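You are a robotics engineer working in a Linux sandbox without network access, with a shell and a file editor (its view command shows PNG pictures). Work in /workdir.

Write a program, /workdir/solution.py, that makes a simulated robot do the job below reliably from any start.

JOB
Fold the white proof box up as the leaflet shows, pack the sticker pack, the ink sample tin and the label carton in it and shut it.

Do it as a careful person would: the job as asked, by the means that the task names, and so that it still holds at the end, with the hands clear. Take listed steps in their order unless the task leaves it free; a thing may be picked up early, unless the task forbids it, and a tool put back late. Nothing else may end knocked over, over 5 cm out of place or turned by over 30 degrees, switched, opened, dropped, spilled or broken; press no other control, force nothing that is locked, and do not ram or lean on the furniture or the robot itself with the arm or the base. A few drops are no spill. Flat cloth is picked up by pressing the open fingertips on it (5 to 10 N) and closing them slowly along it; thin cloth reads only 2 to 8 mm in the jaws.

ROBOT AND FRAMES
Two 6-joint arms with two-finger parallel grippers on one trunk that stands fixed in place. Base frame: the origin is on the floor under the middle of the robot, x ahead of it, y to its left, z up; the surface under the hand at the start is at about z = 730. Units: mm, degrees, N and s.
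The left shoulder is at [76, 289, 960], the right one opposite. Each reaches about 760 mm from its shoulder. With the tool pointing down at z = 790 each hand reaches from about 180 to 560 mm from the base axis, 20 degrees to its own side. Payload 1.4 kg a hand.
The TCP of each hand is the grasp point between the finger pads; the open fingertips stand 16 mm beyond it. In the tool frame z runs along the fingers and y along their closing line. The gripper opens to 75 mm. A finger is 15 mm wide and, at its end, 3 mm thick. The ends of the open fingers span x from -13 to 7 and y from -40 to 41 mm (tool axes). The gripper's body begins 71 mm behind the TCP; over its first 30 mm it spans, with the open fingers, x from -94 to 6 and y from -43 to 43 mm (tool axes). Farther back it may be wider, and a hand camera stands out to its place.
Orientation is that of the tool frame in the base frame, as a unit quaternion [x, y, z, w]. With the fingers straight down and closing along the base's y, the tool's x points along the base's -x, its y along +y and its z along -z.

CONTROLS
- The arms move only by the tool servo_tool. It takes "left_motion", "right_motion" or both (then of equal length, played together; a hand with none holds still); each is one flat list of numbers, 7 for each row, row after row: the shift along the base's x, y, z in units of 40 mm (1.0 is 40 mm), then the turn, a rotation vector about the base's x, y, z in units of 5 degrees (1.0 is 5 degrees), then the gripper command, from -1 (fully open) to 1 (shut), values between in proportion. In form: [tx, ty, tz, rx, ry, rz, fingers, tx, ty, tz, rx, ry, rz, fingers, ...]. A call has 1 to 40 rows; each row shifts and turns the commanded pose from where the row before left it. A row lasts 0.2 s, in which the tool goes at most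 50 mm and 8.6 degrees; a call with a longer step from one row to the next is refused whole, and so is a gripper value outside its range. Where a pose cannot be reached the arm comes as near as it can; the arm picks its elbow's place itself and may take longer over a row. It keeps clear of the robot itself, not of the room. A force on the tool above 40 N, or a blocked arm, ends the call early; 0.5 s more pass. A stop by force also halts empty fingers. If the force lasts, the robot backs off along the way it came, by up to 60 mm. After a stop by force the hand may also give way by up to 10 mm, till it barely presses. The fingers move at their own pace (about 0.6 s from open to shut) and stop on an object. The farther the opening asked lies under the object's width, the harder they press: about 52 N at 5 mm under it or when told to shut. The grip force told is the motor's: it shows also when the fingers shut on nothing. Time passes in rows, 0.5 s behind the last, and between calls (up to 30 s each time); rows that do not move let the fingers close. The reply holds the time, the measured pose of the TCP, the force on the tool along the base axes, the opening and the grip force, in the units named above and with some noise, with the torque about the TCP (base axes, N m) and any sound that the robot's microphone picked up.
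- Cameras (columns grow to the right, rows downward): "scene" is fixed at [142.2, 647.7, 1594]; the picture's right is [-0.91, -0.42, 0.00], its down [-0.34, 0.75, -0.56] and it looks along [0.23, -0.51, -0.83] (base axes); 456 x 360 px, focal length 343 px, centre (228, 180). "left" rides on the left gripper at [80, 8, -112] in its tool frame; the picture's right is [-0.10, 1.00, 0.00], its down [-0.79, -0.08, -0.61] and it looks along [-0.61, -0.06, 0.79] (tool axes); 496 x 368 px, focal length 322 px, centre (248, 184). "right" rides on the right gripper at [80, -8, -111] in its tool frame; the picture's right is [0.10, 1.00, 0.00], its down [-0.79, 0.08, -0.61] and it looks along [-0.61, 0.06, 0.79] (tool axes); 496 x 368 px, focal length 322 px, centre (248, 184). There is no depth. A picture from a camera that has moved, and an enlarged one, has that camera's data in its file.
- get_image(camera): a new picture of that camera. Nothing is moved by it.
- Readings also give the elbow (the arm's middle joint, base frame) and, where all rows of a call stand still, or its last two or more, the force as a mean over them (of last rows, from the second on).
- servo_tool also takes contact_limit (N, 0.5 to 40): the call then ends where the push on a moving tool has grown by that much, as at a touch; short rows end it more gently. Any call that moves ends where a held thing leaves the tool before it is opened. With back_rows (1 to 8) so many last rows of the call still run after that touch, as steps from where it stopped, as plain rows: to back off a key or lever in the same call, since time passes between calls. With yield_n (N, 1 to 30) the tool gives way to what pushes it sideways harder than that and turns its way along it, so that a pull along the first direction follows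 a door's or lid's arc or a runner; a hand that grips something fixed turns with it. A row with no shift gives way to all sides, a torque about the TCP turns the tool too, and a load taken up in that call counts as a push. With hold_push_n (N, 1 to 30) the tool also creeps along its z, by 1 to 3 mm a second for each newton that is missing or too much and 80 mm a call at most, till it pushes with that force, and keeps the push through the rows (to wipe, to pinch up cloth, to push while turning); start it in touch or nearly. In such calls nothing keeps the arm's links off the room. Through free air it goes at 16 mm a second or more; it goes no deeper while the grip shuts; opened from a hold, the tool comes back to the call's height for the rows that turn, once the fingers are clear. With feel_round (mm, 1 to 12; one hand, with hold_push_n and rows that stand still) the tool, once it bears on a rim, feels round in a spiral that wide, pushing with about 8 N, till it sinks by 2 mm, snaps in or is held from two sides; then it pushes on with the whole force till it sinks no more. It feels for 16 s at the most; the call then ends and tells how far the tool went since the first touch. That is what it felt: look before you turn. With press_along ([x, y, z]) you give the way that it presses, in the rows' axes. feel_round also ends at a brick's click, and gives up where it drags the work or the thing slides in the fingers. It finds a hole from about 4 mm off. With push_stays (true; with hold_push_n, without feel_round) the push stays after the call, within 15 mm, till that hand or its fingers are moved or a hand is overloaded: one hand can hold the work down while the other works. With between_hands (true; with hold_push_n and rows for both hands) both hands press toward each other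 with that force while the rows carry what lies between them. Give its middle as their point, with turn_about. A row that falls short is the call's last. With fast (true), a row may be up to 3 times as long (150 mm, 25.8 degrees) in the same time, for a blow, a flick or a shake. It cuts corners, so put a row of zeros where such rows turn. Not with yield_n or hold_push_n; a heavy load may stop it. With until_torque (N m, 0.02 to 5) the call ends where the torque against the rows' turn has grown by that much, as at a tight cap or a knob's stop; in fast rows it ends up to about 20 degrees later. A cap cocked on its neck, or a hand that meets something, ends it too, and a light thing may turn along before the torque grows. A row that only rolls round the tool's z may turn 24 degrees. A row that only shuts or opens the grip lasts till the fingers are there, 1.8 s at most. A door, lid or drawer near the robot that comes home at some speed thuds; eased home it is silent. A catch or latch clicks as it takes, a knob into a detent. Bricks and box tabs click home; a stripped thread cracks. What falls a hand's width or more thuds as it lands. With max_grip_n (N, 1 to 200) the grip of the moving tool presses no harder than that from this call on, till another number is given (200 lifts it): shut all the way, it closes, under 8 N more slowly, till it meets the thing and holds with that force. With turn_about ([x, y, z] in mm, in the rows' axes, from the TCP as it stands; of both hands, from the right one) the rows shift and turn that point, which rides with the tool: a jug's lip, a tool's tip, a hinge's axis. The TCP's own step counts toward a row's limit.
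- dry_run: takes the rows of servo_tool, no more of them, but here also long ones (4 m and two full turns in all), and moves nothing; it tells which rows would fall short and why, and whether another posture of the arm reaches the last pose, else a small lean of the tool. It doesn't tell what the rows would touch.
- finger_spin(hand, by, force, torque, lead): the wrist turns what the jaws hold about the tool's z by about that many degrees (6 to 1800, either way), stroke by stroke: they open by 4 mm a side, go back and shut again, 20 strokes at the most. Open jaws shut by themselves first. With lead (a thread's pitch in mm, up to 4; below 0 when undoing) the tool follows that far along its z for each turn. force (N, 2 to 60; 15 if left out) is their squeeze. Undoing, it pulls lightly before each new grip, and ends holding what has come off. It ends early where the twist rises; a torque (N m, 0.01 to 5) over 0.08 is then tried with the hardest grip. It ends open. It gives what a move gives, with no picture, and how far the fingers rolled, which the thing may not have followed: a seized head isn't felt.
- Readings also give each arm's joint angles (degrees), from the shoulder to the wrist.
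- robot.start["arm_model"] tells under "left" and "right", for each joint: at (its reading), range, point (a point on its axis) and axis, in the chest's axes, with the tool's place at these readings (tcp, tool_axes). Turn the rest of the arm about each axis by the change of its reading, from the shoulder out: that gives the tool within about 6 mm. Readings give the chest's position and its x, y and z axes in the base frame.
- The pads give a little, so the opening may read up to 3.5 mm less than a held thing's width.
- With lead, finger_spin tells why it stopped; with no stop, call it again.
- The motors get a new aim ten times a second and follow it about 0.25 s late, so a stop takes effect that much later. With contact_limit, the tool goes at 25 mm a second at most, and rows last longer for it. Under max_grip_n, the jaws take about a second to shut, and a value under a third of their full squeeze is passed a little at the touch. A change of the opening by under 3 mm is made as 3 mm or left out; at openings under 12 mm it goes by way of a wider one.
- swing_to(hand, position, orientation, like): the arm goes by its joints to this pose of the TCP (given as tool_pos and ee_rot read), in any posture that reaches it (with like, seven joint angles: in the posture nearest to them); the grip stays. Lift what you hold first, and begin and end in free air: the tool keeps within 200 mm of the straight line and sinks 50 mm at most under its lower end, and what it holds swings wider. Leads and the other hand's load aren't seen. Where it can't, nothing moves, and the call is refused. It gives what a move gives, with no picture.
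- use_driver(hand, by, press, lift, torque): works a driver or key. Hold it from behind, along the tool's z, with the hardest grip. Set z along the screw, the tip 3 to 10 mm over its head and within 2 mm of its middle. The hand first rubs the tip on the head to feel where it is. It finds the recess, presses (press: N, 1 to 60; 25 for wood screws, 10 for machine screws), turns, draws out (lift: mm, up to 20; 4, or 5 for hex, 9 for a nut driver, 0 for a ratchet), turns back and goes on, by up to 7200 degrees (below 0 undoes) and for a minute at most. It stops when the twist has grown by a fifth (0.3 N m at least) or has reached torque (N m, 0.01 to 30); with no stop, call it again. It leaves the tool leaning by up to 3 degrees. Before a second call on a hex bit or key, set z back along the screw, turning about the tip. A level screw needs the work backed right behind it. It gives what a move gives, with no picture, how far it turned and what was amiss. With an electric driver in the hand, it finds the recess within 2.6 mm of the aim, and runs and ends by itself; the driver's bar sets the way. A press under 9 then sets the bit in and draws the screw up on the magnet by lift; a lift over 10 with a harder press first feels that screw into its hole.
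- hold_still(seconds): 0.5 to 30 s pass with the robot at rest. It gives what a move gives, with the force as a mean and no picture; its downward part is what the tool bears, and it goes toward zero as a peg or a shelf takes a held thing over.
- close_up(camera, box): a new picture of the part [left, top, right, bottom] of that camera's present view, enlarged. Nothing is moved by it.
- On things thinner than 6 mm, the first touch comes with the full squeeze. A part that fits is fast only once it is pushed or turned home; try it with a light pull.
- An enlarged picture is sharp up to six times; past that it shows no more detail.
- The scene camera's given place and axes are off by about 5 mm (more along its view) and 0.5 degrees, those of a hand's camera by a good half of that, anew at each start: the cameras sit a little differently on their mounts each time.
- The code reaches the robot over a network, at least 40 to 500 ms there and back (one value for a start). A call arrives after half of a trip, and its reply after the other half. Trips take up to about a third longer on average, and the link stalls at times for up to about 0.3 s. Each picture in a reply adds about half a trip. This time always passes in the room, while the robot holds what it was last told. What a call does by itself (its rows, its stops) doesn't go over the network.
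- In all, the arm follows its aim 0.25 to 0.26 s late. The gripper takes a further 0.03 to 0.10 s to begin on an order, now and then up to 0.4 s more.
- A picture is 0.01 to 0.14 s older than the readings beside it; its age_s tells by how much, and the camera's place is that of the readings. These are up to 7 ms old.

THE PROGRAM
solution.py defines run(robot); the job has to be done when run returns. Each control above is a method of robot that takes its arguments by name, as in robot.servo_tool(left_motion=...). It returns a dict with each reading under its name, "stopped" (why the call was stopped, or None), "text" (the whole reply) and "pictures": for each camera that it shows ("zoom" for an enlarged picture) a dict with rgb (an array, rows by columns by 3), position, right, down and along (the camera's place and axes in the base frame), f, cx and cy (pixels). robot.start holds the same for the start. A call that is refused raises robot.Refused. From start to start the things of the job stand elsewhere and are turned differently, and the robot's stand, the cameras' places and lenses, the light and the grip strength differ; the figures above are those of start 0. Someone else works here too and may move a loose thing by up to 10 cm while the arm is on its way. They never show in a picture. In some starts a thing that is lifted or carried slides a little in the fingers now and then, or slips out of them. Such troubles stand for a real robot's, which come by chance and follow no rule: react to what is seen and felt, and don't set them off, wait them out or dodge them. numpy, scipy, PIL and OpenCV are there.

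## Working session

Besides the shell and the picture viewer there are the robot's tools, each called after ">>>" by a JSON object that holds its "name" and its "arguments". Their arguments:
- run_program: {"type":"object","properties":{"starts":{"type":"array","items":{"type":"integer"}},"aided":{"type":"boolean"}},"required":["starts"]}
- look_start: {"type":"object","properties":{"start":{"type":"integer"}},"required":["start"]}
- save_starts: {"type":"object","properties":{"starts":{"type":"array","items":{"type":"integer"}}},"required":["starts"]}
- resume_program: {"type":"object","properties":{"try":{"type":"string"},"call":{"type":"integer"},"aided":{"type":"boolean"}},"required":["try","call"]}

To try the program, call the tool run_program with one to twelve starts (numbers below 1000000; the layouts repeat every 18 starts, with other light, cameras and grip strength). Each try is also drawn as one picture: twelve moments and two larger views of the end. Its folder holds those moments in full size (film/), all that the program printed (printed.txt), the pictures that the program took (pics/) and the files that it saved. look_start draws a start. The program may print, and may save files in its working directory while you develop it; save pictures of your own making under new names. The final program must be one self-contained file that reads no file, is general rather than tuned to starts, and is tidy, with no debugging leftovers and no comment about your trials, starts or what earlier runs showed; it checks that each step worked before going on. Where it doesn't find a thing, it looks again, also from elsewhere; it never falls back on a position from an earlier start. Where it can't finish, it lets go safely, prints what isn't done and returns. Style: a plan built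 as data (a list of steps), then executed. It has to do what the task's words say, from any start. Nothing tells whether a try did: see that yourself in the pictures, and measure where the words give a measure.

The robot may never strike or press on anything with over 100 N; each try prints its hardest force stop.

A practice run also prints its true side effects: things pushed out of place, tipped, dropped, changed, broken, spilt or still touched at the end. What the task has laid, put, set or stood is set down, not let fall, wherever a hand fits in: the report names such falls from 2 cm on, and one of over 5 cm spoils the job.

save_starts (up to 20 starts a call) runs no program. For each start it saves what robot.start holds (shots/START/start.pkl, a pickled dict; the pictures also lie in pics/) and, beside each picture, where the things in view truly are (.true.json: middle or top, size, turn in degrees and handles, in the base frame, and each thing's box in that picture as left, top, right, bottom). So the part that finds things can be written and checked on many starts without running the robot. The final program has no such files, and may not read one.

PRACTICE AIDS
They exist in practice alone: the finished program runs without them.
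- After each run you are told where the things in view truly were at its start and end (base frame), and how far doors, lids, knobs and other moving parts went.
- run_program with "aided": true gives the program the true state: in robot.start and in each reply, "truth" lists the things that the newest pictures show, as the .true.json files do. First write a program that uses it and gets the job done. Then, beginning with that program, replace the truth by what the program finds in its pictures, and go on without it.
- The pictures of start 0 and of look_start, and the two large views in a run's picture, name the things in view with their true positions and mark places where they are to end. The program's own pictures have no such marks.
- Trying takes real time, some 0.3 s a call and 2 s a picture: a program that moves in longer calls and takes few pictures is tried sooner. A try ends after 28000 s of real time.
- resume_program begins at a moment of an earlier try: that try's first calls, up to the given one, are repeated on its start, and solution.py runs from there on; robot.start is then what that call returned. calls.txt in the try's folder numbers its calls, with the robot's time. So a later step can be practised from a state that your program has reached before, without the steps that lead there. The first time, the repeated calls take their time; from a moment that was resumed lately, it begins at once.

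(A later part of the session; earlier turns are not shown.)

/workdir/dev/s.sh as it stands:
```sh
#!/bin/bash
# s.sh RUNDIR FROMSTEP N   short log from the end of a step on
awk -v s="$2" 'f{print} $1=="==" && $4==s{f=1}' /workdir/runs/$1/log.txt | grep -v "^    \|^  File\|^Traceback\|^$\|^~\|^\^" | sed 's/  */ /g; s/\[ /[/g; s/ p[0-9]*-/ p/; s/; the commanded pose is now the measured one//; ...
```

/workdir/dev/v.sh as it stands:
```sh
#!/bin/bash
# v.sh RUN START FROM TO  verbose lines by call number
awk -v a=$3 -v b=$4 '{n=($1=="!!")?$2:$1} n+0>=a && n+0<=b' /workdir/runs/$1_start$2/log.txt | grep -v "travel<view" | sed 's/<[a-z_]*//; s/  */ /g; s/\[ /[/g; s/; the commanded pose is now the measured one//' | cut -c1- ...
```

```bash
cd /workdir; for s in 36 37 39 42 43 44 45; do echo "=== $s"; W=150 dev/s.sh 104_start$s 3 40; done
```

```text
=== 36
 ratchet[-15,-1,46] p58 [418 238 -11.4] s0 IW=14(12)
 ratchet[0,-1,34] p60 [419 239 -11.4] s0 IW=24(23)
 lift_front[0,-1] p62 [422 243 -12.4] s0 FW=52(50) WT=2(2)
 route hold 1/1 [422 243 -12.4] -> [420 220 -15.] 3s
 carry[0,0,1,0] p63 [416 222 -14.4] s0.81
 roll_front[20,1] p65 [418 222 -14 ] s0 LS=84(84) IW=13(12)
 roll_front[20,1] p67 [416 224 -13.7] s0 IW=16(13) LFE=88(84)
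 roll_front[20,1] p69 [417 225 -13.7] s0 IW=17(13) LFE=85(83)
 roll_front[20,1] p71 [416 225 -13.7] s0 LFE=84(90)
 !! 771 settle<follow_front (right hand):  40 N
 roll_front[20,1] p73 [421 231 -14.2] s0 FW=55(51) IW=6(11) LFE=89(90)
 route hold 1/1 [421 231 -14.2] -> [400 220 7.5] 22s
 carry[0,0,-1,0] p74 [400 218 7.3] s0 FW=55(51) IW=6(11)
 T 872 w8 z2 c0 p75 [3 8 -0.2] LS=88 FW=90 WT=59 IW=121
 roll_front[20,-1] p76 [403 225 7 ] s0.82
 !! 899 press_top<lock_front heard: click, click
 T 902 w14 z2 c2 p77 [0 0 0.2] LS=89 FW=90 WT=86 IW=95
 press_top[68,270,-20,30] p79 [406 226 7.6] s0 IW=89(94)
PRINT Once more, since the tabs do not click home
== 916 trouble
 press_top[68,270,-20,30] p81 [402 227 7.6] s0 WT=73(85) IW=108(94)
== 925 4 roll the front wall over the ears and lock it
 ratchet[20,1,46] p83 [400 225 7.3] s0 WT=73(85) LW=8(8)
 ratchet[20,1,46] p85 [397 225 7.5] s0 WT=73(85) LW=31(32)
 ratchet[0,1,46] p87 [396 225 7.9] s0 WT=73(85) LW=63(63)
 roll[-20,1,137] p89 [390 222 7.5] s0 WT=73(85) LW=81(80)
 lay[20,-1] p91 [390 223 7.5] s0 WT=73(85) LW=88(88)
== 1021 5 fold the left wing of the lid
 ratchet[0,-1,52] p93 [392 223 7.2] s0 WT=73(85) IW=108(94)
 !! 1047 ratchet<fold_up (left hand): the arm was blocked (hand on something outside)
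 ratchet[20,-1,52] p95 [390 223 7.9] s0 WT=73(85) IW=108(94) RW=13(12)
 ratchet[20,-1,52] p97 [388 222 8.1] s0 WT=73(85) IW=108(94) RW=35(37)
 ratchet[20,-1,52] p99 [387 222 8 ] s0 WT=73(85) IW=108(94) RW=66(68)
 !! 1107 lay<fold_up (left hand): the arm was blocked (hand on something outside)
 lay[0,-1] p101 [378 217 12 ] s0 WT=73(85) IW=108(94)
 lay[0,-1] p103 [376 217 12.8] s0 WT=73(85) IW=108(94) RW=88(89)
== 1133 6 fold the right wing of the lid
 route ratchet 2/2 [376 217 12.8] -> [400 180 15.] 1s
 carry[0,0,-1,0] p104 [398 177 15 ] s0 WT=71(85) IW=105(94)
 ratchet[20,1,52] p106 [396 174 14.6] s0 WT=71(85) IW=105(94) FL=29(28)
=== 37
 ratchet[-15,-1,45] p67 [407 182 -9 ] s0 RS=81(79) IW=21(20)
 lift_front[0,-1] p69 [408 191 -10.1] s0 FW=41(42) IW=25(21)
 !! 579 settle<follow_front (right hand): the arm was blocked (hand on something outside)
 T 593 w8 z7 c0 p70 [-2 2 -0.1] LS=88 FW=90 WT=59 IW=121
 roll_front[30,-1] p71 [405 191 -10.3] s0.81
 !! 617 press_top<lock_front heard: click, click
 T 620 w12 z8 c2 p72 [0 1 0.1] LS=89 FW=90 WT=90 IW=90
 press_top[78,270,-10,10] p74 [407 193 -9.9] s0.74
== 634 4 roll the front wall over the ears and lock it
 route ratchet 3/3 [407 193 -9.9] -> [400 180 -7.5] 0s
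 carry[0,0,1,0] p75 [399 181 -7.1] s0.76
 ratchet[20,1,40] p77 [395 182 -7.6] s0 LW=21(21)
 ratchet[20,1,40] p79 [395 182 -7.4] s0 LID=4(0) LW=39(38)
 ratchet[20,1,40] p81 [394 182 -7 ] s0 LID=5(0) LW=63(63)
 roll[0,1,128] p83 [393 182 -7.2] s0 LID=5(-0) LW=76(75)
 lay[20,1] p85 [392 182 -7.2] s0 LID=4(0) LW=90(90)
== 735 5 fold the left wing of the lid
 ratchet[0,-1,52] p87 [393 183 -7.1] s0 LID=4(0) RW=5(4)
 ratchet[0,-1,52] p89 [391 184 -6.7] s0.92
 !! 784 ratchet<fold_up (left hand): the arm was blocked (hand on something outside)
 ratchet[20,-1,52] p91 [378 181 -5.9] s0 RW=20(18)
 ratchet[20,-1,52] p93 [376 180 -5.2] s0 RW=29(41)
 ratchet[20,-1,52] p95 [376 179 -5 ] s0 RW=64(67)
 roll[-20,-1,152] p97 [375 184 -4.7] s0 LID=4(0) RW=86(88)
 !! 858 lay<fold_up (left hand): the arm was blocked (hand on something outside)
 lay[0,-1] p99 [364 179 0.1] s0.83
== 870 6 fold the right wing of the lid
 ratchet[20,1,52] p101 [362 179 -0.1] s0 BW=-4(-0) LID=4(0) FL=30(28)
 ratchet[20,1,52] p103 [362 182 0.1] s0 BW=-5(-0) LID=5(0) FL=65(65)
== 909 7 fold the flap of the lid
 route lift_lid 8/8 [362 182 0.1] -> [360 120 -7.5] 3s
 carry[1,0,1,0] p104 [358 121 -7.3] s0 BW=-5(-0)
 lift_lid[-1,0,46] p106 [361 123 -7.5] s0 FL=60(65)
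 !! 945 swing_lid<raise_lid the right forearm leant on something, up to 9 N
 !! 946 wait<swing_lid the right forearm leant on something, up to 8 N
 !! 947 swing_lid<raise_lid the right forearm leant on something, up to 6 N
 swing_lid[35] p108 [361 123 -7.5] s0 BW=31(35) LID=32(25) FL=49(52)
== 958 8 raise the back wall and the lid
 spot 962 stick True [464 -278 739 85.8] in[158 -383.4]
 spot 966 stick True [463 -276 739 85.8] in[158 -383.4]
=== 39
 ratchet[-15,-1,45] p68 [508 282 -16.2] s0 IW=19(19)
 route hold 2/2 [508 282 -16.2] -> [460 200 -15.] 79s
 carry[0,0,1,0] p69 [463 200 -14.6] s0.80
 lift_front[0,-1] p71 [463 207 -15.4] s0 FW=39(42) WT=3(2) IW=25(20)
 T 610 w8 z36 c0 p72 [0 2 -0.9] LS=88 FW=90 WT=56 IW=121
 roll_front[30,1] p73 [465 208 -16.1] s0.80
 !! 635 press_top<lock_front heard: click, click
 T 638 w12 z37 c2 p74 [-2 0 0.1] LS=89 FW=90 WT=82 IW=97
 press_top[68,270,0,30] p76 [465 207 -15.8] s0 WT=89(82) IW=89(97)
== 653 4 roll the front wall over the ears and lock it
 route ratchet 2/3 lay [465 207 -15.8] -> [520 80 15.] 7s
 carry[0,0,-1,0] p77 [521 83 15.3] s0 WT=88(82) IW=89(97)
 ratchet[0,1,40] p79 [517 81 14.6] s0 LW=21(22)
 route ratchet 2/3 lay [517 81 14.6] -> None 6s
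 ratchet[0,1,40] p81 [518 81 14.2] s0 LW=40(40)
 route ratchet 2/3 lay [518 81 14.2] -> None 6s
 ratchet[0,1,40] p83 [518 81 14.3] s0 LW=61(61)
 route roll 2/2 [518 81 14.3] -> [520 80 22.5] 0s
 carry[0,0,-1,0] p84 [522 82 22.2] s0 WT=87(82) IW=88(97)
 roll[-20,1,134] p86 [520 83 22.6] s0 LW=79(79)
 lay[-20,1] p88 [519 84 22.7] s0 LW=86(86)
== 760 5 fold the left wing of the lid
 route ratchet 3/3 [519 84 22.7] -> [520 80 30.] 0s
 carry[0,0,-1,0] p89 [521 81 30.2] s0 WT=86(82) IW=89(97)
 ratchet[0,1,52] p91 [518 81 30.3] s0 RW=21(22)
 ratchet[0,1,52] p93 [516 80 30.6] s0 RW=49(48)
 roll[0,1,152] p95 [534 90 31.3] s0 RW=92(92)
== 828 6 fold the right wing of the lid
 ratchet[20,1,52] p97 [531 89 30.9] s0 FL=34(29)
 ratchet[20,1,52] p99 [532 89 31 ] s0 FL=69(67)
== 870 7 fold the flap of the lid
 route lift_lid 8/8 [532 89 31 ] -> [460 40 7.5] 5s
 carry[0,0,-1,20] p100 [463 40 8.4] s0 IW=90(97)
 lift_lid[-1,-15,46] p102 [464 42 8.4] s0 WT=86(82) IW=90(97) FL=64(67)
 swing_lid[40] p104 [463 40 7.8] s0 WT=86(82) IW=90(97) LID=22(18)
== 927 8 raise the back wall and the lid
 spot 931 stick True [493 -333 739 144.4] in[-21 -373.7]
 spot 935 stick True [495 -333 739 -36.4] in[-21 -373.7]
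 spot 952 stick False [426 63 733 7.8] in[-32 26.5]
 spot 956 stick False [426 63 733 7.8] in[-32 26.5]
=== 42
 ratchet[-15,-1,45] p62 [371 253 -3.4] s0 IW=23(21)
 route hold 2/2 [371 253 -3.4] -> [380 240 7.5] 5s
 carry[0,0,1,0] p63 [380 243 7.7] s0.84
 lift_front[0,-1] p65 [383 248 6.9] s0 FW=40(42) IW=26(23)
 T 539 w9 z5 c0 p66 [-0 11 -0.4] LS=88 FW=90 WT=58 IW=121
 roll_front[30,-1] p67 [382 256 6.6] s0.74
 !! 563 press_top<lock_front heard: click, click
 T 566 w12 z7 c2 p68 [-0 2 0.6] LS=90 FW=90 WT=93 IW=88
 press_top[68,120,-10,10] p70 [383 258 7.4] s0.86
== 580 4 roll the front wall over the ears and lock it
 ratchet[0,1,46] p72 [379 257 7.1] s0 LW=12(12)
 ratchet[0,1,46] p74 [379 257 7 ] s0 LW=33(34)
 ratchet[0,1,46] p76 [377 257 7.3] s0 LID=4(0) LW=64(64)
 lay[20,1] p78 [381 253 4.1] s0 LID=4(0)
 lay[20,1] p80 [383 250 1.5] s0 LID=5(0) LW=76(67)
 lay[20,1] p82 [383 250 1.1] s0 LID=4(0) LW=102(100)
== 684 5 fold the left wing of the lid
 route ratchet 3/3 [383 250 1.1] -> [380 260 7.5] 0s
 carry[0,0,1,0] p83 [377 260 7.8] s0.84
 ratchet[-20,-1,52] p85 [373 263 7.6] s0 RW=10(9)
 !! 722 ratchet<fold_up (left hand): the arm was blocked (hand on something outside)
 ratchet[-20,-1,52] p87 [372 262 8 ] s0 RW=29(29)
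 ratchet[-20,-1,52] p89 [372 262 9.3] s0 RW=59(60)
 roll[0,-1,146] p91 [379 267 10 ] s0 RW=87(88)
== 772 6 fold the right wing of the lid
 route ratchet 2/2 [379 267 10 ] -> [380 180 7.5] 4s
 carry[0,0,-1,0] p92 [380 179 8.4] s0.85
 ratchet[20,1,52] p94 [375 179 7.7] s0 FL=29(28)
 ratchet[20,1,52] p96 [376 182 7.8] s0 FL=67(66)
== 820 7 fold the flap of the lid
 route lift_lid 8/8 [376 182 7.8] -> [380 120 15.] 4s
 carry[0,0,-1,0] p97 [382 121 15.7] s0.82
 lift_lid[-1,0,46] p99 [382 120 15.9] s0 FL=61(67)
 swing_lid[40] p101 [382 120 16 ] s0 FL=68(67)
== 870 8 raise the back wall and the lid
 spot 874 stick False [417 -123 739 13.2] in[-34 -243.5]
 spot 878 stick False [417 -123 739 13.2] in[-34 -243.5]
 spot 882 stick False [417 -123 739 13.2] in[-34 -243.5]
 spot 886 stick False [417 -123 739 13.2] in[-34 -243.5]
 spot 890 stick True [416 -122 739 13.3] in[-34 -243.5]
=== 43
 ratchet[-15,-1,45] p61 [399 159 -14.8] s0 RS=80(80) IW=22(20)
 lift_front[0,-1] p63 [391 168 -14.8] s0 LS=79(78) FW=44(42)
 roll_front[20,-1] p65 [390 169 -14.6] s0 FW=51(50)
 !! 591 settle<follow_front (right hand): the arm was blocked (hand on something outside)
 T 601 w8 z25 c0 p66 [0 2 0.1] LS=88 FW=90 WT=58 IW=121
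 roll_front[20,-1] p67 [388 169 -14.8] s0.83
 !! 628 press_top<lock_front heard: click, click
 T 631 w12 z24 c2 p68 [2 1 0.3] LS=89 FW=90 WT=87 IW=94
 press_top[78,270,-10,20] p70 [391 170 -14.4] s0 WT=90(86)
== 645 4 roll the front wall over the ears and lock it
 ratchet[20,1,40] p72 [386 172 -14.5] s0 LW=6(5)
 ratchet[20,1,40] p74 [384 172 -14.3] s0 LW=22(23)
 ratchet[20,1,40] p76 [382 172 -14.1] s0 LW=40(40)
 ratchet[20,1,40] p78 [381 173 -13.9] s0 LW=63(63)
 roll[20,1,128] p80 [380 173 -13.7] s0 LW=75(75)
 lay[20,-1] p82 [380 173 -13.7] s0 LW=88(87)
== 756 5 fold the left wing of the lid
 route ratchet 3/3 [380 173 -13.7] -> [360 180 -7.5] 1s
 carry[0,0,1,0] p83 [357 180 -7.8] s0 LS=94(89) WT=91(86)
 ratchet[0,-1,52] p85 [358 183 -8.1] s0 LS=94(89) WT=91(86) RW=10(8)
 ratchet[0,-1,52] p87 [358 182 -8 ] s0 LS=94(89) WT=91(86) RW=32(34)
 ratchet[0,-1,52] p89 [358 182 -8.1] s0 LS=94(89) WT=91(86) RW=69(67)
 lay[0,-1] p91 [358 182 -8.1] s0 LS=94(89) WT=91(86) RW=83(82)
 lay[0,-1] p93 [359 182 -8.1] s0 LS=94(89) WT=91(86) RW=95(94)
== 861 6 fold the right wing of the lid
 ratchet[20,1,52] p95 [358 181 -7.7] s0 LS=94(89) WT=91(86) FL=29(29)
 ratchet[20,1,52] p97 [358 181 -7.8] s0 LS=94(89) WT=91(86) FL=64(64)
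== 903 7 fold the flap of the lid
 route lift_lid 8/8 [358 181 -7.8] -> [340 120 -7.5] 3s
 carry[1,0,1,0] p98 [343 123 -7.6] s0 LS=93(89) WT=91(86)
 lift_lid[-1,0,46] p100 [346 122 -7.6] s0 LS=90(89) WT=92(86)
 !! 942 swing_lid<raise_lid the right forearm leant on something, up to 10 N
 !! 943 wait<swing_lid the right forearm leant on something, up to 9 N
 !! 944 swing_lid<raise_lid the right forearm leant on something, up to 7 N
 swing_lid[35] p102 [345 120 -8.3] s0 WT=92(86) BW=31(35) LID=29(23) FL=48(52)
== 955 8 raise the back wall and the lid
 spot 959 stick False [379 -266 739 -11.8] in[87 -380.9]
 spot 963 stick False [379 -266 739 -11.8] in[87 -380.9]
 spot 967 stick False [379 -266 739 -11.8] in[87 -380.9]
 spot 971 stick True [378 -265 739 -13.1] in[87 -380.9]
=== 44
 ratchet[-15,-1,46] p58 [384 281 -9 ] s0 RS=81(78) IW=20(22)
 route hold 2/2 [384 281 -9 ] -> [380 240 0.] 9s
 carry[0,0,1,0] p59 [383 239 -0 ] s0.86
 lift_front[0,-1] p61 [384 244 -1.1] s0 FW=44(42)
 !! 515 settle<follow_front (right hand): the arm was blocked (hand on something outside)
 T 528 w8 z6 c0 p62 [-2 1 0.1] LS=88 FW=90 WT=58 IW=121
 roll_front[30,-1] p63 [384 244 -1 ] s0.84
 !! 544 press_top<lock_front heard: click, click
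 T 547 w11 z6 c2 p64 [-2 2 0.1] LS=89 FW=90 WT=90 IW=90
 !! 552 let_go<lock_front right hand out of reach, approached as far as the arm can: row 2 (row 2: the arm would meet the robot's body; short by 22 mm
 !! 553 let_go<lock_front right hand out of reach, approached as far as the arm can: row 1 (row 1: the arm would meet the robot's body; short by 3 mm 
 !! 554 settle<let_go right hand out of reach, approached as far as the arm can: row 3 (row 3: the arm would meet the robot's body; short by 6 mm and 
 !! 555 settle<let_go right hand out of reach, approached as far as the arm can: row 4 (row 4: the arm would meet the robot's body; short by 9 mm and 
 !! 556 settle<let_go right hand out of reach, approached as far as the arm can: row 5 (row 5: the arm would meet the robot's body; short by 11 mm and
 !! 558 let_go<leave right hand out of reach, approached as far as the arm can: row 3 (row 3: the arm would meet the robot's body; short by 25 mm and 
 !! 559 let_go<leave right hand out of reach, approached as far as the arm can: row 5 (row 5: the arm would meet the robot's body; short by 21 mm and 
 !! 561 settle<let_go right hand out of reach, approached as far as the arm can: row 1 (row 1: the arm would meet the robot's body; short by 32 mm and
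 !! 562 settle<let_go (right hand):  40 N
 press_top[78,270,-10,10] p66 [390 256 -1.2] s0.83
== 573 4 roll the front wall over the ears and lock it
 ratchet[20,1,40] p68 [387 257 -1.3] s0 LW=20(21)
 ratchet[20,1,40] p70 [387 257 -1.4] s0 LW=37(37)
 ratchet[20,1,40] p72 [385 257 -1.1] s0 LW=52(51)
 roll[20,1,128] p74 [389 256 -0.3] s0 LW=69(74)
 lay[20,1] p76 [389 257 -0.5] s0 LW=87(88)
== 664 5 fold the left wing of the lid
 route ratchet 3/3 [389 257 -0.5] -> [380 260 7.5] 0s
 carry[0,0,1,0] p77 [376 259 7.5] s0.88
 ratchet[-20,-1,52] p79 [377 260 7.3] s0 RW=8(7)
 !! 704 ratchet<fold_up (left hand): the arm was blocked (hand on something outside)
 ratchet[-20,-1,52] p81 [376 260 7.6] s0 RW=28(28)
 ratchet[-20,-1,52] p83 [372 258 8.7] s0 RW=58(59)
 roll[0,-1,149] p85 [384 263 9.7] s0 RW=90(90)
== 754 6 fold the right wing of the lid
 route ratchet 2/2 [384 263 9.7] -> [380 200 -7.5] 5s
 carry[0,0,1,0] p86 [381 203 -6.4] s0.77
 ratchet[20,1,52] p88 [379 204 -7 ] s0 FL=32(28)
 ratchet[20,1,52] p90 [379 204 -7.3] s0 FL=62(62)
== 805 7 fold the flap of the lid
 route lift_lid 8/8 [379 204 -7.3] -> [380 120 0.] 5s
=== 45
 ratchet[-15,-1,45] p65 [397 280 -9 ] s0 IW=24(23)
 route hold 2/2 [397 280 -9 ] -> [400 260 7.5] 8s
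 carry[0,0,1,0] p66 [397 262 7.3] s0.81
 lift_front[0,-1] p68 [400 265 6.5] s0 FW=39(40) WT=2(1)
 T 572 w8 z22 c0 p69 [-1 5 0.9] LS=88 FW=90 WT=58 IW=121
 roll_front[30,-1] p70 [400 267 7 ] s0.80
 !! 598 press_top<lock_front heard: click, click
 T 601 w12 z23 c2 p71 [-1 1 0.9] LS=89 FW=90 WT=92 IW=89
 press_top[78,270,-10,20] p73 [401 268 8 ] s0.75
== 615 4 roll the front wall over the ears and lock it
 route ratchet 3/3 [401 268 8 ] -> [520 140 30.] 8s
 carry[0,0,-1,0] p74 [520 142 30.3] s0.76
 ratchet[-20,-1,40] p76 [518 141 30.2] s0 LW=20(21)
 ratchet[-20,-1,40] p78 [519 141 29.9] s0 LW=37(39)
 ratchet[0,1,46] p80 [517 139 29.8] s0 LW=52(53)
 roll[-20,-1,128] p82 [517 141 30.6] s0 LW=74(75)
 lay[-20,1] p84 [516 140 30.5] s0 LW=82(82)
 lay[-20,1] p86 [516 140 30.5] s0 LW=93(94)
== 728 5 fold the left wing of the lid
 ratchet[0,1,52] p88 [514 142 30.4] s0 WT=86(90) RW=15(12)
 ratchet[0,1,52] p90 [515 142 30.7] s0 WT=86(90) RW=32(38)
 ratchet[0,1,52] p92 [515 142 30.7] s0 WT=85(90) RW=67(67)
 lay[0,1] p94 [514 141 30.9] s0 WT=85(90) RW=79(81)
 lay[0,1] p96 [515 142 31.2] s0 WT=85(90) RW=94(94)
== 822 6 fold the right wing of the lid
 ratchet[20,1,52] p98 [513 144 30.9] s0 WT=85(90) FL=31(28)
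 ratchet[20,1,52] p100 [512 146 30.9] s0 WT=85(90) FL=68(67)
== 864 7 fold the flap of the lid
 route lift_lid 8/8 [512 146 30.9] -> [440 100 7.5] 5s
 carry[0,0,-1,0] p101 [442 103 8.8] s0 WT=84(90)
 lift_lid[-1,-15,46] p103 [441 104 8.8] s0 WT=85(90) FL=62(68)
 swing_lid[40] p105 [441 102 8.5] s0 WT=85(90) FL=67(68)
== 918 8 raise the back wall and the lid
 spot 922 stick True [503 -378 739 28.8] in[-9 -485.4]
 spot 926 stick True [503 -379 739 28.9] in[-9 -485.4]
 spot 936 stick False [503 -379 739 28.9] in[-9 -485.4]
 spot 940 stick False [503 -379 739 28.9] in[-9 -485.4]
 spot 944 stick False [503 -379 739 28.9] in[-9 -485.4]
 spot 948 stick False [503 -379 739 28.9] in[-9 -485.4]
 spot 952 stick False [503 -379 739 28.9] in[-9 -485.4]
```

```bash
cd /workdir; cat dev/x_all.py; sed -n 1,140p dev/harness.py 2>/dev/null || ls dev
```

```text
def run(robot): drive(P,robot,go)
def go(j,tap):
    settle,let_go,transfer,spot=Job.settle,Job.let_go,Job.transfer,Job.spot_item
    def where(j):
        B=j.box.frame().inv(); l,r=j.arms
        return f"{B(l.true()(tip(-1,l.opening)))[1:]}{B(l.true()(tip(1,l.opening)))[1:]} R{B(r.true()(tip()))[1:]} lid{j.box.angle['lid']:.0f}"
    def settle2(j,arm,*p,**k):
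        settle(j,arm,*p,**k)
        if k.get('gain')==.6: truth(j,tap,j.right,where(j),'BW LID FL')
    def let_go2(j,arm,*p):
        if sys._getframe(1).f_code.co_name in('lock_front','press_top') and arm is j.left and j.box.angle['front wall']>30: truth(j,tap,j.right,f'w{j.right.opening} z{j.front_spot(j.right)[1]:.0f} c{j.sounds.count("click")}','FW WT IW LS')
        let_go(j,arm,*p)
    def spot2(j,name,*p):
        r=spot(j,name,*p); t=tap.truth.get(name) if name in tap.fresh else None
        c=None if t is None else np.array(t.get('middle',t.get('centre')))[:2]+j.gauge[:2]
        tap.say('  spot',tap.n,name[:5],r,j.items[name],'' if c is None else f'e{j.items[name][:2]-c} in{j.box.frame().inv()((*c,0))[:2]}'); return r
    Job.settle,Job.let_go,Job.spot_item=settle2,let_go2,spot2
    steps(P,j,tap,0)
"""development harness: logging, truth, checkpoints.  Loaded by a stub solution.py"""
import sys,os,pickle,traceback,importlib.util,time,inspect
import numpy as np
sys.path.insert(0,'/workdir/dev')
from an import boxpose
np.set_printoptions(precision=1,suppress=True,linewidth=200)
SHORT={'left side':'LS','right side':'RS','front wall':'FW','wall top':'WT','inner wall':'IW','back wall':'BW','lid':'LID','lid flap':'FL','left lid wing':'LW','right lid wing':'RW','left front ear':'LFE','right front ear':'RFE','left back ear':'LBE','right back ear':'RBE'}
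def load(path):
    spec=importlib.util.spec_from_file_location('prog',path); P=importlib.util.module_from_spec(spec); sys.modules['prog']=P; spec.loader.exec_module(P); return P
class Tap:
    """counts calls, records pictures and truth"""
    def __init__(s,r): s.r=r; s.n=0; s.start=r.start; s.Refused=r.Refused; s.rec=[]; s.truth={}; s.fresh=set(); s.seen=set(); s.t=0; s.last=''; s.job=None; s.log=open('log.txt','w'); s.take(r.start)
    def say(s,*a,v=0): print(('    ' if v else '')+' '.join(str(x) for x in a),file=s.log,flush=True)
    def take(s,r):
        if r.get('truth'):
            s.truth.update({t['name']:t for t in r['truth']}); s.fresh={t['name'] for t in r['truth']}
    def pose(s):
        if 'white proof box' not in s.fresh: return None
        o,y=boxpose([s.truth[k] for k in s.fresh]); return np.array([o[0],o[1],y])
    def angles(s): return {k:s.truth['white proof box '+k]['now'] for k in SHORT if 'white proof box '+k in s.fresh}
    def __getattr__(s,k):
        f=getattr(s.r,k)
        def g(**a):
            if s.n>1750: raise RuntimeError('too long')
            s.n+=1; r=f(**a); s.t=r.get('time',s.t)
            if k in('get_image','close_up'):
                s.take(r); j=s.job
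                s.rec.append(dict(n=s.n,cam=a['camera'],pic=list(r['pictures'].values())[0],truth=r.get('truth'),q={x.hand:x.q.copy() for x in j.arms},w={x.hand:x.opening for x in j.arms},err={x.hand:x.error.copy() for x in j.arms},pose=j.box.pose.copy(),angle=dict(j.box.angle)))
            elif k=='dry_run':
                if 'would fall short' in r['text']: s.say('dry',r['text'][:170],v=1)
            else:
                ex=[l[:170] for l in r['text'].split('\n') if l and not l.startswith(('time','left_','right_','chest','left joints allow','right joints allow','stops so','head pan')) and (l not in s.seen or 'hardest' not in l)]; s.seen|=set(r['text'].split('\n'))&{l for l in r['text'].split('\n') if 'hardest' in l}
                if ex: s.say('  !!',s.n,caller(),*ex)
            return r
        return g
def caller():
    out=[]; f=sys._getframe(1)
    while f:
        if f.f_globals.get('__name__') in('prog',) or f.f_code.co_name=='go':
            if f.f_code.co_name not in('play','move','run','<genexpr>','do','<listcomp>'): out.append(f.f_code.co_name)
        f=f.f_back
    return '<'.join(out[:2])
def why(P,j,reach):
    arm=reach.arm; pts=np.r_[j.box.raised(reach.but),j.things]; out=[]; beside=P.occupied(j.other(arm))
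    for o in reach.options:
        M=[]; Ts=reach.poses(*o)
        for T in Ts:
            q,m=arm.solve(T); S=P.spheres(arm,q); M.append([m,P.room(T,pts)-3,j.elbow_room(S,pts)/2,P.gap(S,beside)/2-2])
        for q in P.aims(arm,Ts,reach.press): S=P.spheres(arm,q); M.append([99,99,j.elbow_room(S,P.NOBODY)/2,P.gap(S,beside)/2-2])
        M=np.array(M); out.append((M.min(),o,M.min(0),M.argmin(0)))
    if not out: return 'no options'
    r=max(out,key=lambda r:r[0]); return f'{np.array(r[1],float)} ik,room,trunk,other {r[2]} {r[3]}'
def instrument(P,tap):
    H=P.Hands; play=H.play; choose=H.choose
    def play2(j,*parts,**o):
        r=play(j,*parts,**o); B=j.box.frame().inv()
        for a,_ in parts:
            tap.say(tap.n,caller(),a.hand[0],B(a.true()(P.tip())),'miss',B.R@(a.true()(P.tip())-a.true(a.goal)(P.tip())),'w',a.opening,'F',np.round(B.R@a.force),'dq',a.q-a.goal,v=1)
        return r
    def choose2(j,reach):
        reach=reach._replace(options=list(reach.options)); arm,poses=reach.arm,reach.poses
        try: o=choose(j,reach)
        except P.Trouble: tap.say('  why',caller(),why(P,j,reach)); raise
        if not caller().startswith('peer'): tap.last=getattr(poses,'__qualname__','').split('.')[1]+str([round(float(v)) for v in o]).replace(' ','')
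        tap.say('choose',caller(),arm.hand[0],np.array(o,float),'ease %.1f'%next(j.rated(reach._replace(options=[o]),P.occupied(j.other(arm))))[1],v=1); return o
    H.play=play2; H.choose=choose2
    route=P.Job.route
    def route2(j,needs):
        t=time.process_time(); r=route(j,needs)
        if r[0] is not None or r[1]<len(needs): tap.say('  route',needs[0][1].__name__,f'{r[1]}/{len(needs)}',needs[r[1]][1].__name__ if r[1]<len(needs) else '',j.box.pose,'->',r[0],'%.0fs'%(time.process_time()-t))
        return r
    P.Job.route=route2
    if hasattr(P.Eyes,'look'):
        look=P.Eyes.look
        def look2(j,*a,**k):
            old=dict(j.box.angle); n=len(tap.rec); r=look(j,*a,**k); tp=tap.pose(); ta=tap.angles()
            if tp is not None:
                if not hasattr(j,'gauge'): j.gauge=j.box.pose-tp
                tp=tp+j.gauge
            tap.rec[-1]['after']=(j.box.pose.copy(),dict(j.box.angle))
            tap.say(f'  {tap.last} p{n}-{len(tap.rec)-1} t{tap.t:.0f}',j.box.pose,'' if tp is None else f'e{j.box.pose-tp}','s%.2f'%r.share(),
                    *[f"{v}={j.box.angle[k]:.0f}"+(f"({ta[k]:.0f})" if k in ta else '') for k,v in SHORT.items() if abs(j.box.angle[k]-old[k])>3 or abs(j.box.angle[k]-ta.get(k,j.box.angle[k]))>4])
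            return r
        P.Eyes.look=look2
    glance=P.Eyes.glance
    def glance2(j,arm):
        old=j.box.pose.copy(); r=glance(j,arm); tp=tap.pose()
        tap.say(f'  glance p{len(tap.rec)-1} s%.2f n%.0f'%(r.share(),r.matched.sum()),'by',r.box.pose-old,'' if tp is None else f'e{r.box.pose-tp-j.gauge}'); return r
    P.Eyes.glance=glance2
def mark(tap,note=''):
    j=tap.job; pickle.dump(({k:v for k,v in vars(j).items() if k!='robot'},tap.truth),open(f'state_{tap.n}.pkl','wb')); tap.say('==',tap.n,f't{tap.t:.0f}',note)
def drive(P,robot,go,resume=None,cls='Job'):
    tap=Tap(robot); instrument(P,tap); C=getattr(P,cls)
    if isinstance(resume,list):
        def off(r):
            d=pickle.load(open(f'/workdir/runs/{r[0]}/state_{r[1]}.pkl','rb'))[0]
            return sum(np.abs(a.q-np.array(robot.start[a.hand+'_joint angles'])[P.JOINTS]).sum() for a in d['arms'])
        resume=min(resume,key=off); tap.say('resume',resume,'off %.1f'%off(resume))
    if resume:
        j=C.__new__(C); d,tap.truth=pickle.load(open(f'/workdir/runs/{resume[0]}/state_{resume[1]}.pkl','rb')); vars(j).update(dict(failed=[],shunned=[],chosen=None,bounds={}),**d); j.robot=tap; tap.n=resume[1]
        for a in j.arms: a.push=getattr(a,'push',())
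        if len(resume)>2:
            r=pickle.load(open(f'/workdir/runs/{resume[0]}/rec.pkl','rb'))[resume[2]]; j.box=P.Box(*r['after']); tap.n=r['n']; tap.job=j
            for a in j.arms: a.read(robot.start); a.width=a.opening
            for a in j.arms: j.anchor(a)
    else:
        j=C(tap); pickle.dump({k:v for k,v in robot.start.items()},open('start.pkl','wb'))
    tap.job=j
    try: go(j,tap)
    except Exception: tap.say(traceback.format_exc()[-600:])
    finally: pickle.dump(tap.rec,open('rec.pkl','wb')); tap.say('end',tap.n,f't{tap.t:.0f}')
def steps(P,j,tap,first,last=99,most=2):
    def troubled(*a):
        tap.say('PRINT',*a); mark(tap,'trouble'); tap.troubles=vars(tap).get('troubles',0)+1
        if tap.troubles>most: raise RuntimeError('enough')
    P.print=troubled
    for i,(what,*how) in list(enumerate(P.PLAN))[first:last]:
        j.attempt(*how)
        if i==0: tap.say('blank',j.box.pose,tap.pose(),'edge',j.edge,'pics',len(tap.rec)); j.look(j.left)
        mark(tap,f'{i} {what}')
    j.leave()
def truth(j,tap,arm,note='',keys=None):
    """a picture only for the sake of the truth"""
    tap.get_image(camera=arm.hand); ta=tap.angles(); tp=tap.pose()
    if tp is not None and hasattr(j,'gauge'): tp=tp+j.gauge-j.box.pose
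    tap.say('  T',tap.n,note,f'p{len(tap.rec)-1}',tp,*[f'{SHORT[k]}={v:.0f}' for k,v in ta.items() if (SHORT[k] in keys.split() if keys else abs(v)>2)])
EARS_DONE=[('080_start0',793),('080_start6',971),('080_start10',1011),('080_start11',669),('080_start13',791),('080_start16',750)]
```

```bash
cd /workdir; dev/v.sh 104 47 495 520 | cut -c1-90; echo; dev/v.sh 104 42 495 540 | cut -c1-90
```

```text
 503 travel l [-0.2 45.1 13.2] miss [-0.3 0.1 -5.1] w 0.0 F [1. 0. -1.] dq [-0. 0.7 -0. -0
 504 settle l [-0.2 45.1 13.9] miss [-0.2 0.1 -4.3] w 0.0 F [1. 1. -0.] dq [-0. 0.6 -0. -0
 505 settle l [-1. 44.7 14.4] miss [-1.1 -0.3 -3.8] w 0.0 F [2. 1. -1.] dq [-0. 0.6 -0. -0
 506 settle l [-2.1 44.1 15.1] miss [-2.1 -0.9 -3.2] w 0.0 F [1. 1. -1.] dq [-0. 0.6 -0. 0
 507 hold l [2.8 53.5 -3.2] miss [2.8 8.5 -8.5] w 0.0 F [1. -1. 14.] dq [-0. -0.1 -0. -2.3
 509 travel r [-39.8 -191.2 56.8] miss [0.3 -2. 2. ] w 59.7 F [1. -1. 1.] dq [-0.3 -0.8 0.
 510 settle r [-40.2 -191.3 52.8] miss [-0.1 -2.1 -2. ] w 59.7 F [-0. -3. 2.] dq [-0.2 0.1
 511 settle r [-40.4 -190.7 53.1] miss [-0.3 -1.6 -1.7] w 59.7 F [0. -0. 0.] dq [-0.1 0.1 
 512 settle r [-41.1 -190.5 53.1] miss [-1. -1.3 -1.7] w 59.7 F [0. -1. 1.] dq [0. 0.1 0.3
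 513 follow_front r [-40.2 -134.1 81.4] miss [-0.2 23.5 20.7] w 59.7 F [-1. -1. 2.] dq [0.
 514 settle r [-40.9 -136.8 77.3] miss [-0.8 20.8 16.7] w 59.7 F [-0. 0. 2.] dq [0.4 -0.2 
 515 settle r [-40.8 -145. 68.9] miss [-0.8 12.6 8.3] w 59.7 F [-0. 1. 1.] dq [0.4 0.2 -0.
 516 settle r [-41.5 -150.9 64.2] miss [-1.4 6.8 3.6] w 59.7 F [-0. 1. 0.] dq [0.3 0.2 -0.
 517 follow_front r [-42.4 -141.5 64.7] miss [-2.4 -5.4 -6.1] w 59.7 F [1. -0. 1.] dq [0.2
 518 settle r [-41.9 -140.2 65.8] miss [-1.8 -4.2 -4.9] w 59.7 F [0. -0. 0.] dq [0.2 0.3 0
 519 settle r [-40.8 -136.7 68.6] miss [-0.7 -0.6 -2.1] w 59.7 F [1. -1. -0.] dq [0.1 0.3 
 520 follow_front r [-41.9 -118.2 67.2] miss [-1.8 -5.5 -7.7] w 59.7 F [-0. -3. 1.] dq [-0

 495 settle r [-41.8 -194.8 46.5] miss [-1.8 -0.8 -2.6] w 60.0 F [2. 1. 0.] dq [0. 0.2 0.3
 496 settle r [-40.6 -195. 46.6] miss [-0.6 -1. -2.4] w 60.0 F [0. 0. 1.] dq [-0.1 0.2 0.3
 497 settle r [-41.5 -194.6 46.6] miss [-1.5 -0.5 -2.5] w 60.0 F [-1. -1. 1.] dq [0. 0.2 0
 498 follow_front r [-38.3 -150.2 70.6] miss [1.7 12.8 13.4] w 60.0 F [5. 1. -2.] dq [0.3 
 499 settle r [-37.5 -151.7 67.9] miss [2.5 11.2 10.7] w 60.0 F [3. 1. -1.] dq [0.4 -0.4 -
 500 settle r [-38.8 -156. 64.2] miss [1.2 6.9 6.9] w 60.0 F [-0. -0. -1.] dq [0.3 -0.4 -0
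 501 settle r [-39.7 -158. 62.6] miss [0.3 4.9 5.3] w 60.0 F [1. -0. -0.] dq [0.3 -0.4 -0.
 502 follow_front r [-40.2 -143.7 66. ] miss [-0.2 -3.6 -3.8] w 60.0 F [1. -1. -0.] dq [0.
 503 follow_front r [-41.5 -124. 64.5] miss [-1.6 -9.2 -11. ] w 60.0 F [2. 1. -0.] dq [-0.
 504 settle r [-42. -123.4 65.1] miss [-2. -8.6 -10.4] w 60.0 F [2. 1. -0.] dq [-0.1 0.5 0
 505 settle r [-43.2 -121.6 66.4] miss [-3.2 -6.7 -9.2] w 60.0 F [2. -1. -2.] dq [-0. 0.4 
 506 settle r [-43.6 -117.7 71.6] miss [-3.7 -2.8 -3.9] w 60.0 F [1. -0. -1.] dq [0.1 -0. 
 507 follow_front r [-41.7 -89.3 72.7] miss [-1.7 -0. -0.4] w 60.0 F [-2. -4. 1.] dq [-0. 
 508 follow_front r [-41.7 -82.1 66.6] miss [-1.7 -1.6 -0.3] w 60.0 F [-1. -4. 4.] dq [-0.
 509 follow_front r [-41.1 -76.2 58.2] miss [-1.2 -2.6 -0.1] w 60.0 F [-0. -1. 5.] dq [-0.
 510 follow_front r [-42. -72.4 47. ] miss [-2. -3.6 -2.7] w 57.6 F [0. -1. 6.] dq [-0.1 -
 511 follow_front r [-41.4 -79.2 40.1] miss [-1.4 -10.7 -4. ] w 52.8 F [-1. -1. 5.] dq [-0
 512 settle r [-41.9 -78.3 38.3] miss [-1.9 -9.8 -5.8] w 52.8 F [-1. -1. 5.] dq [-0.4 0. 0
 513 settle r [-42.2 -78.2 36.5] miss [-2.2 -9.7 -7.6] w 52.4 F [2. 1. 4.] dq [-0.2 0.3 0.
 514 settle r [-42.2 -77.8 36.2] miss [-2.3 -9.4 -7.9] w 52.4 F [1. 0. 4.] dq [-0.2 0.3 0.
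 515 follow_front r [-40.6 -77.8 35.2] miss [-0.6 -8. -3.5] w 46.4 F [-1. -2. 4.] dq [-0.4
 516 settle r [-40.8 -77.1 35.2] miss [-0.9 -7.3 -3.4] w 46.4 F [2. 2. 4.] dq [-0.2 0.2 -0
 517 settle r [-40.6 -76.8 34.7] miss [-0.6 -7. -3.9] w 46.4 F [0. 1. 4.] dq [-0.2 0.2 0.2
 518 settle r [-40.9 -75.4 34.5] miss [-0.9 -5.6 -4.1] w 46.4 F [-1. -2. 4.] dq [-0.1 0.3 
 519 follow_front r [-37.9 -72.2 36.3] miss [2.1 0.4 2.4] w 39.6 F [1. 2. 4.] dq [-0.2 -0.
 520 follow_front r [-37.1 -74.3 35. ] miss [2.9 2.3 8.2] w 32.8 F [-0. 4. 7.] dq [-0.3 -0
 521 settle r [-37.2 -75.4 34.1] miss [2.8 1.1 7.3] w 32.4 F [-2. -0. 6.] dq [-0.2 -0.7 -0
 !! 522 settle stopped in row 1 (right hand): the held thing left the tool
 525 settle l [-1. 47.3 -0.2] miss [-1.1 2.3 -5.3] w 0.0 F [2. -3. 20.] dq [0.5 -0.2 0. -0
 525 settle r [-35.8 -68.6 36.8] miss [0.6 1. 0.7] w 32.0 F [1. 1. 1.] dq [0. -0.1 0.1 -0.
 526 settle r [-37.7 -67.9 35.7] miss [2.3 8.7 8.9] w 32.0 F [-0. -2. 3.] dq [0.2 -0.5 -0.
 527 follow_front r [-36.3 -76.9 34.4] miss [3.6 4.5 12.7] w 23.2 F [-2. 2. 5.] dq [-0.1 -
 !! 528 settle stopped in row 1 (right hand): the held thing left the tool
 531 settle l [-2.1 47. 0.2] miss [-2.2 2. -5. ] w 0.0 F [-0. -4. 19.] dq [0.5 -0.2 0.1 -0
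 531 settle r [-34. -67.5 33.7] miss [0.3 0.5 0.2] w 23.2 F [-1. -2. -1.] dq [0. -0.1 0.2 
 532 settle r [-34.6 -68.1 32.7] miss [5.3 13.3 11. ] w 23.2 F [-2. -4. 2.] dq [0.1 -1. 0.
 533 settle r [-34.8 -68.9 32.5] miss [5.2 12.5 10.8] w 23.2 F [-2. -2. 4.] dq [0.1 -0.8 -
 534 roll_front r [-33.8 -70.9 33.1] miss [6.2 11.7 16.6] w 17.2 F [-3. -4. 4.] dq [0.3 -1
 535 roll_front r [-34.3 -73.6 33.3] miss [5.6 9. 16.8] w 10.0 F [0. 1. 2.] dq [0.3 -1.6 -
 536 roll_front r [-47.7 -76.2 2.4] miss [-7.8 6.4 -14.1] w 9.2 F [4. 7. 8.] dq [0.1 0.9 1
 537 roll_front r [-44.5 -75.1 4.4] miss [-4.6 7.5 -12.1] w 9.2 F [-0. 2. -2.] dq [0. 0.9 
 538 roll_front r [-45.2 -73.5 4.7] miss [-0.7 1.6 0.3] w 9.2 F [3. 5. 2.] dq [0.1 -0.2 0.
 540 let_go l [-1.3 44.3 3.3] miss [0.4 -2.8 3. ] w 0.0 F [2. 0. 1.] dq [0.2 -0.4 0.4 -0.2
```

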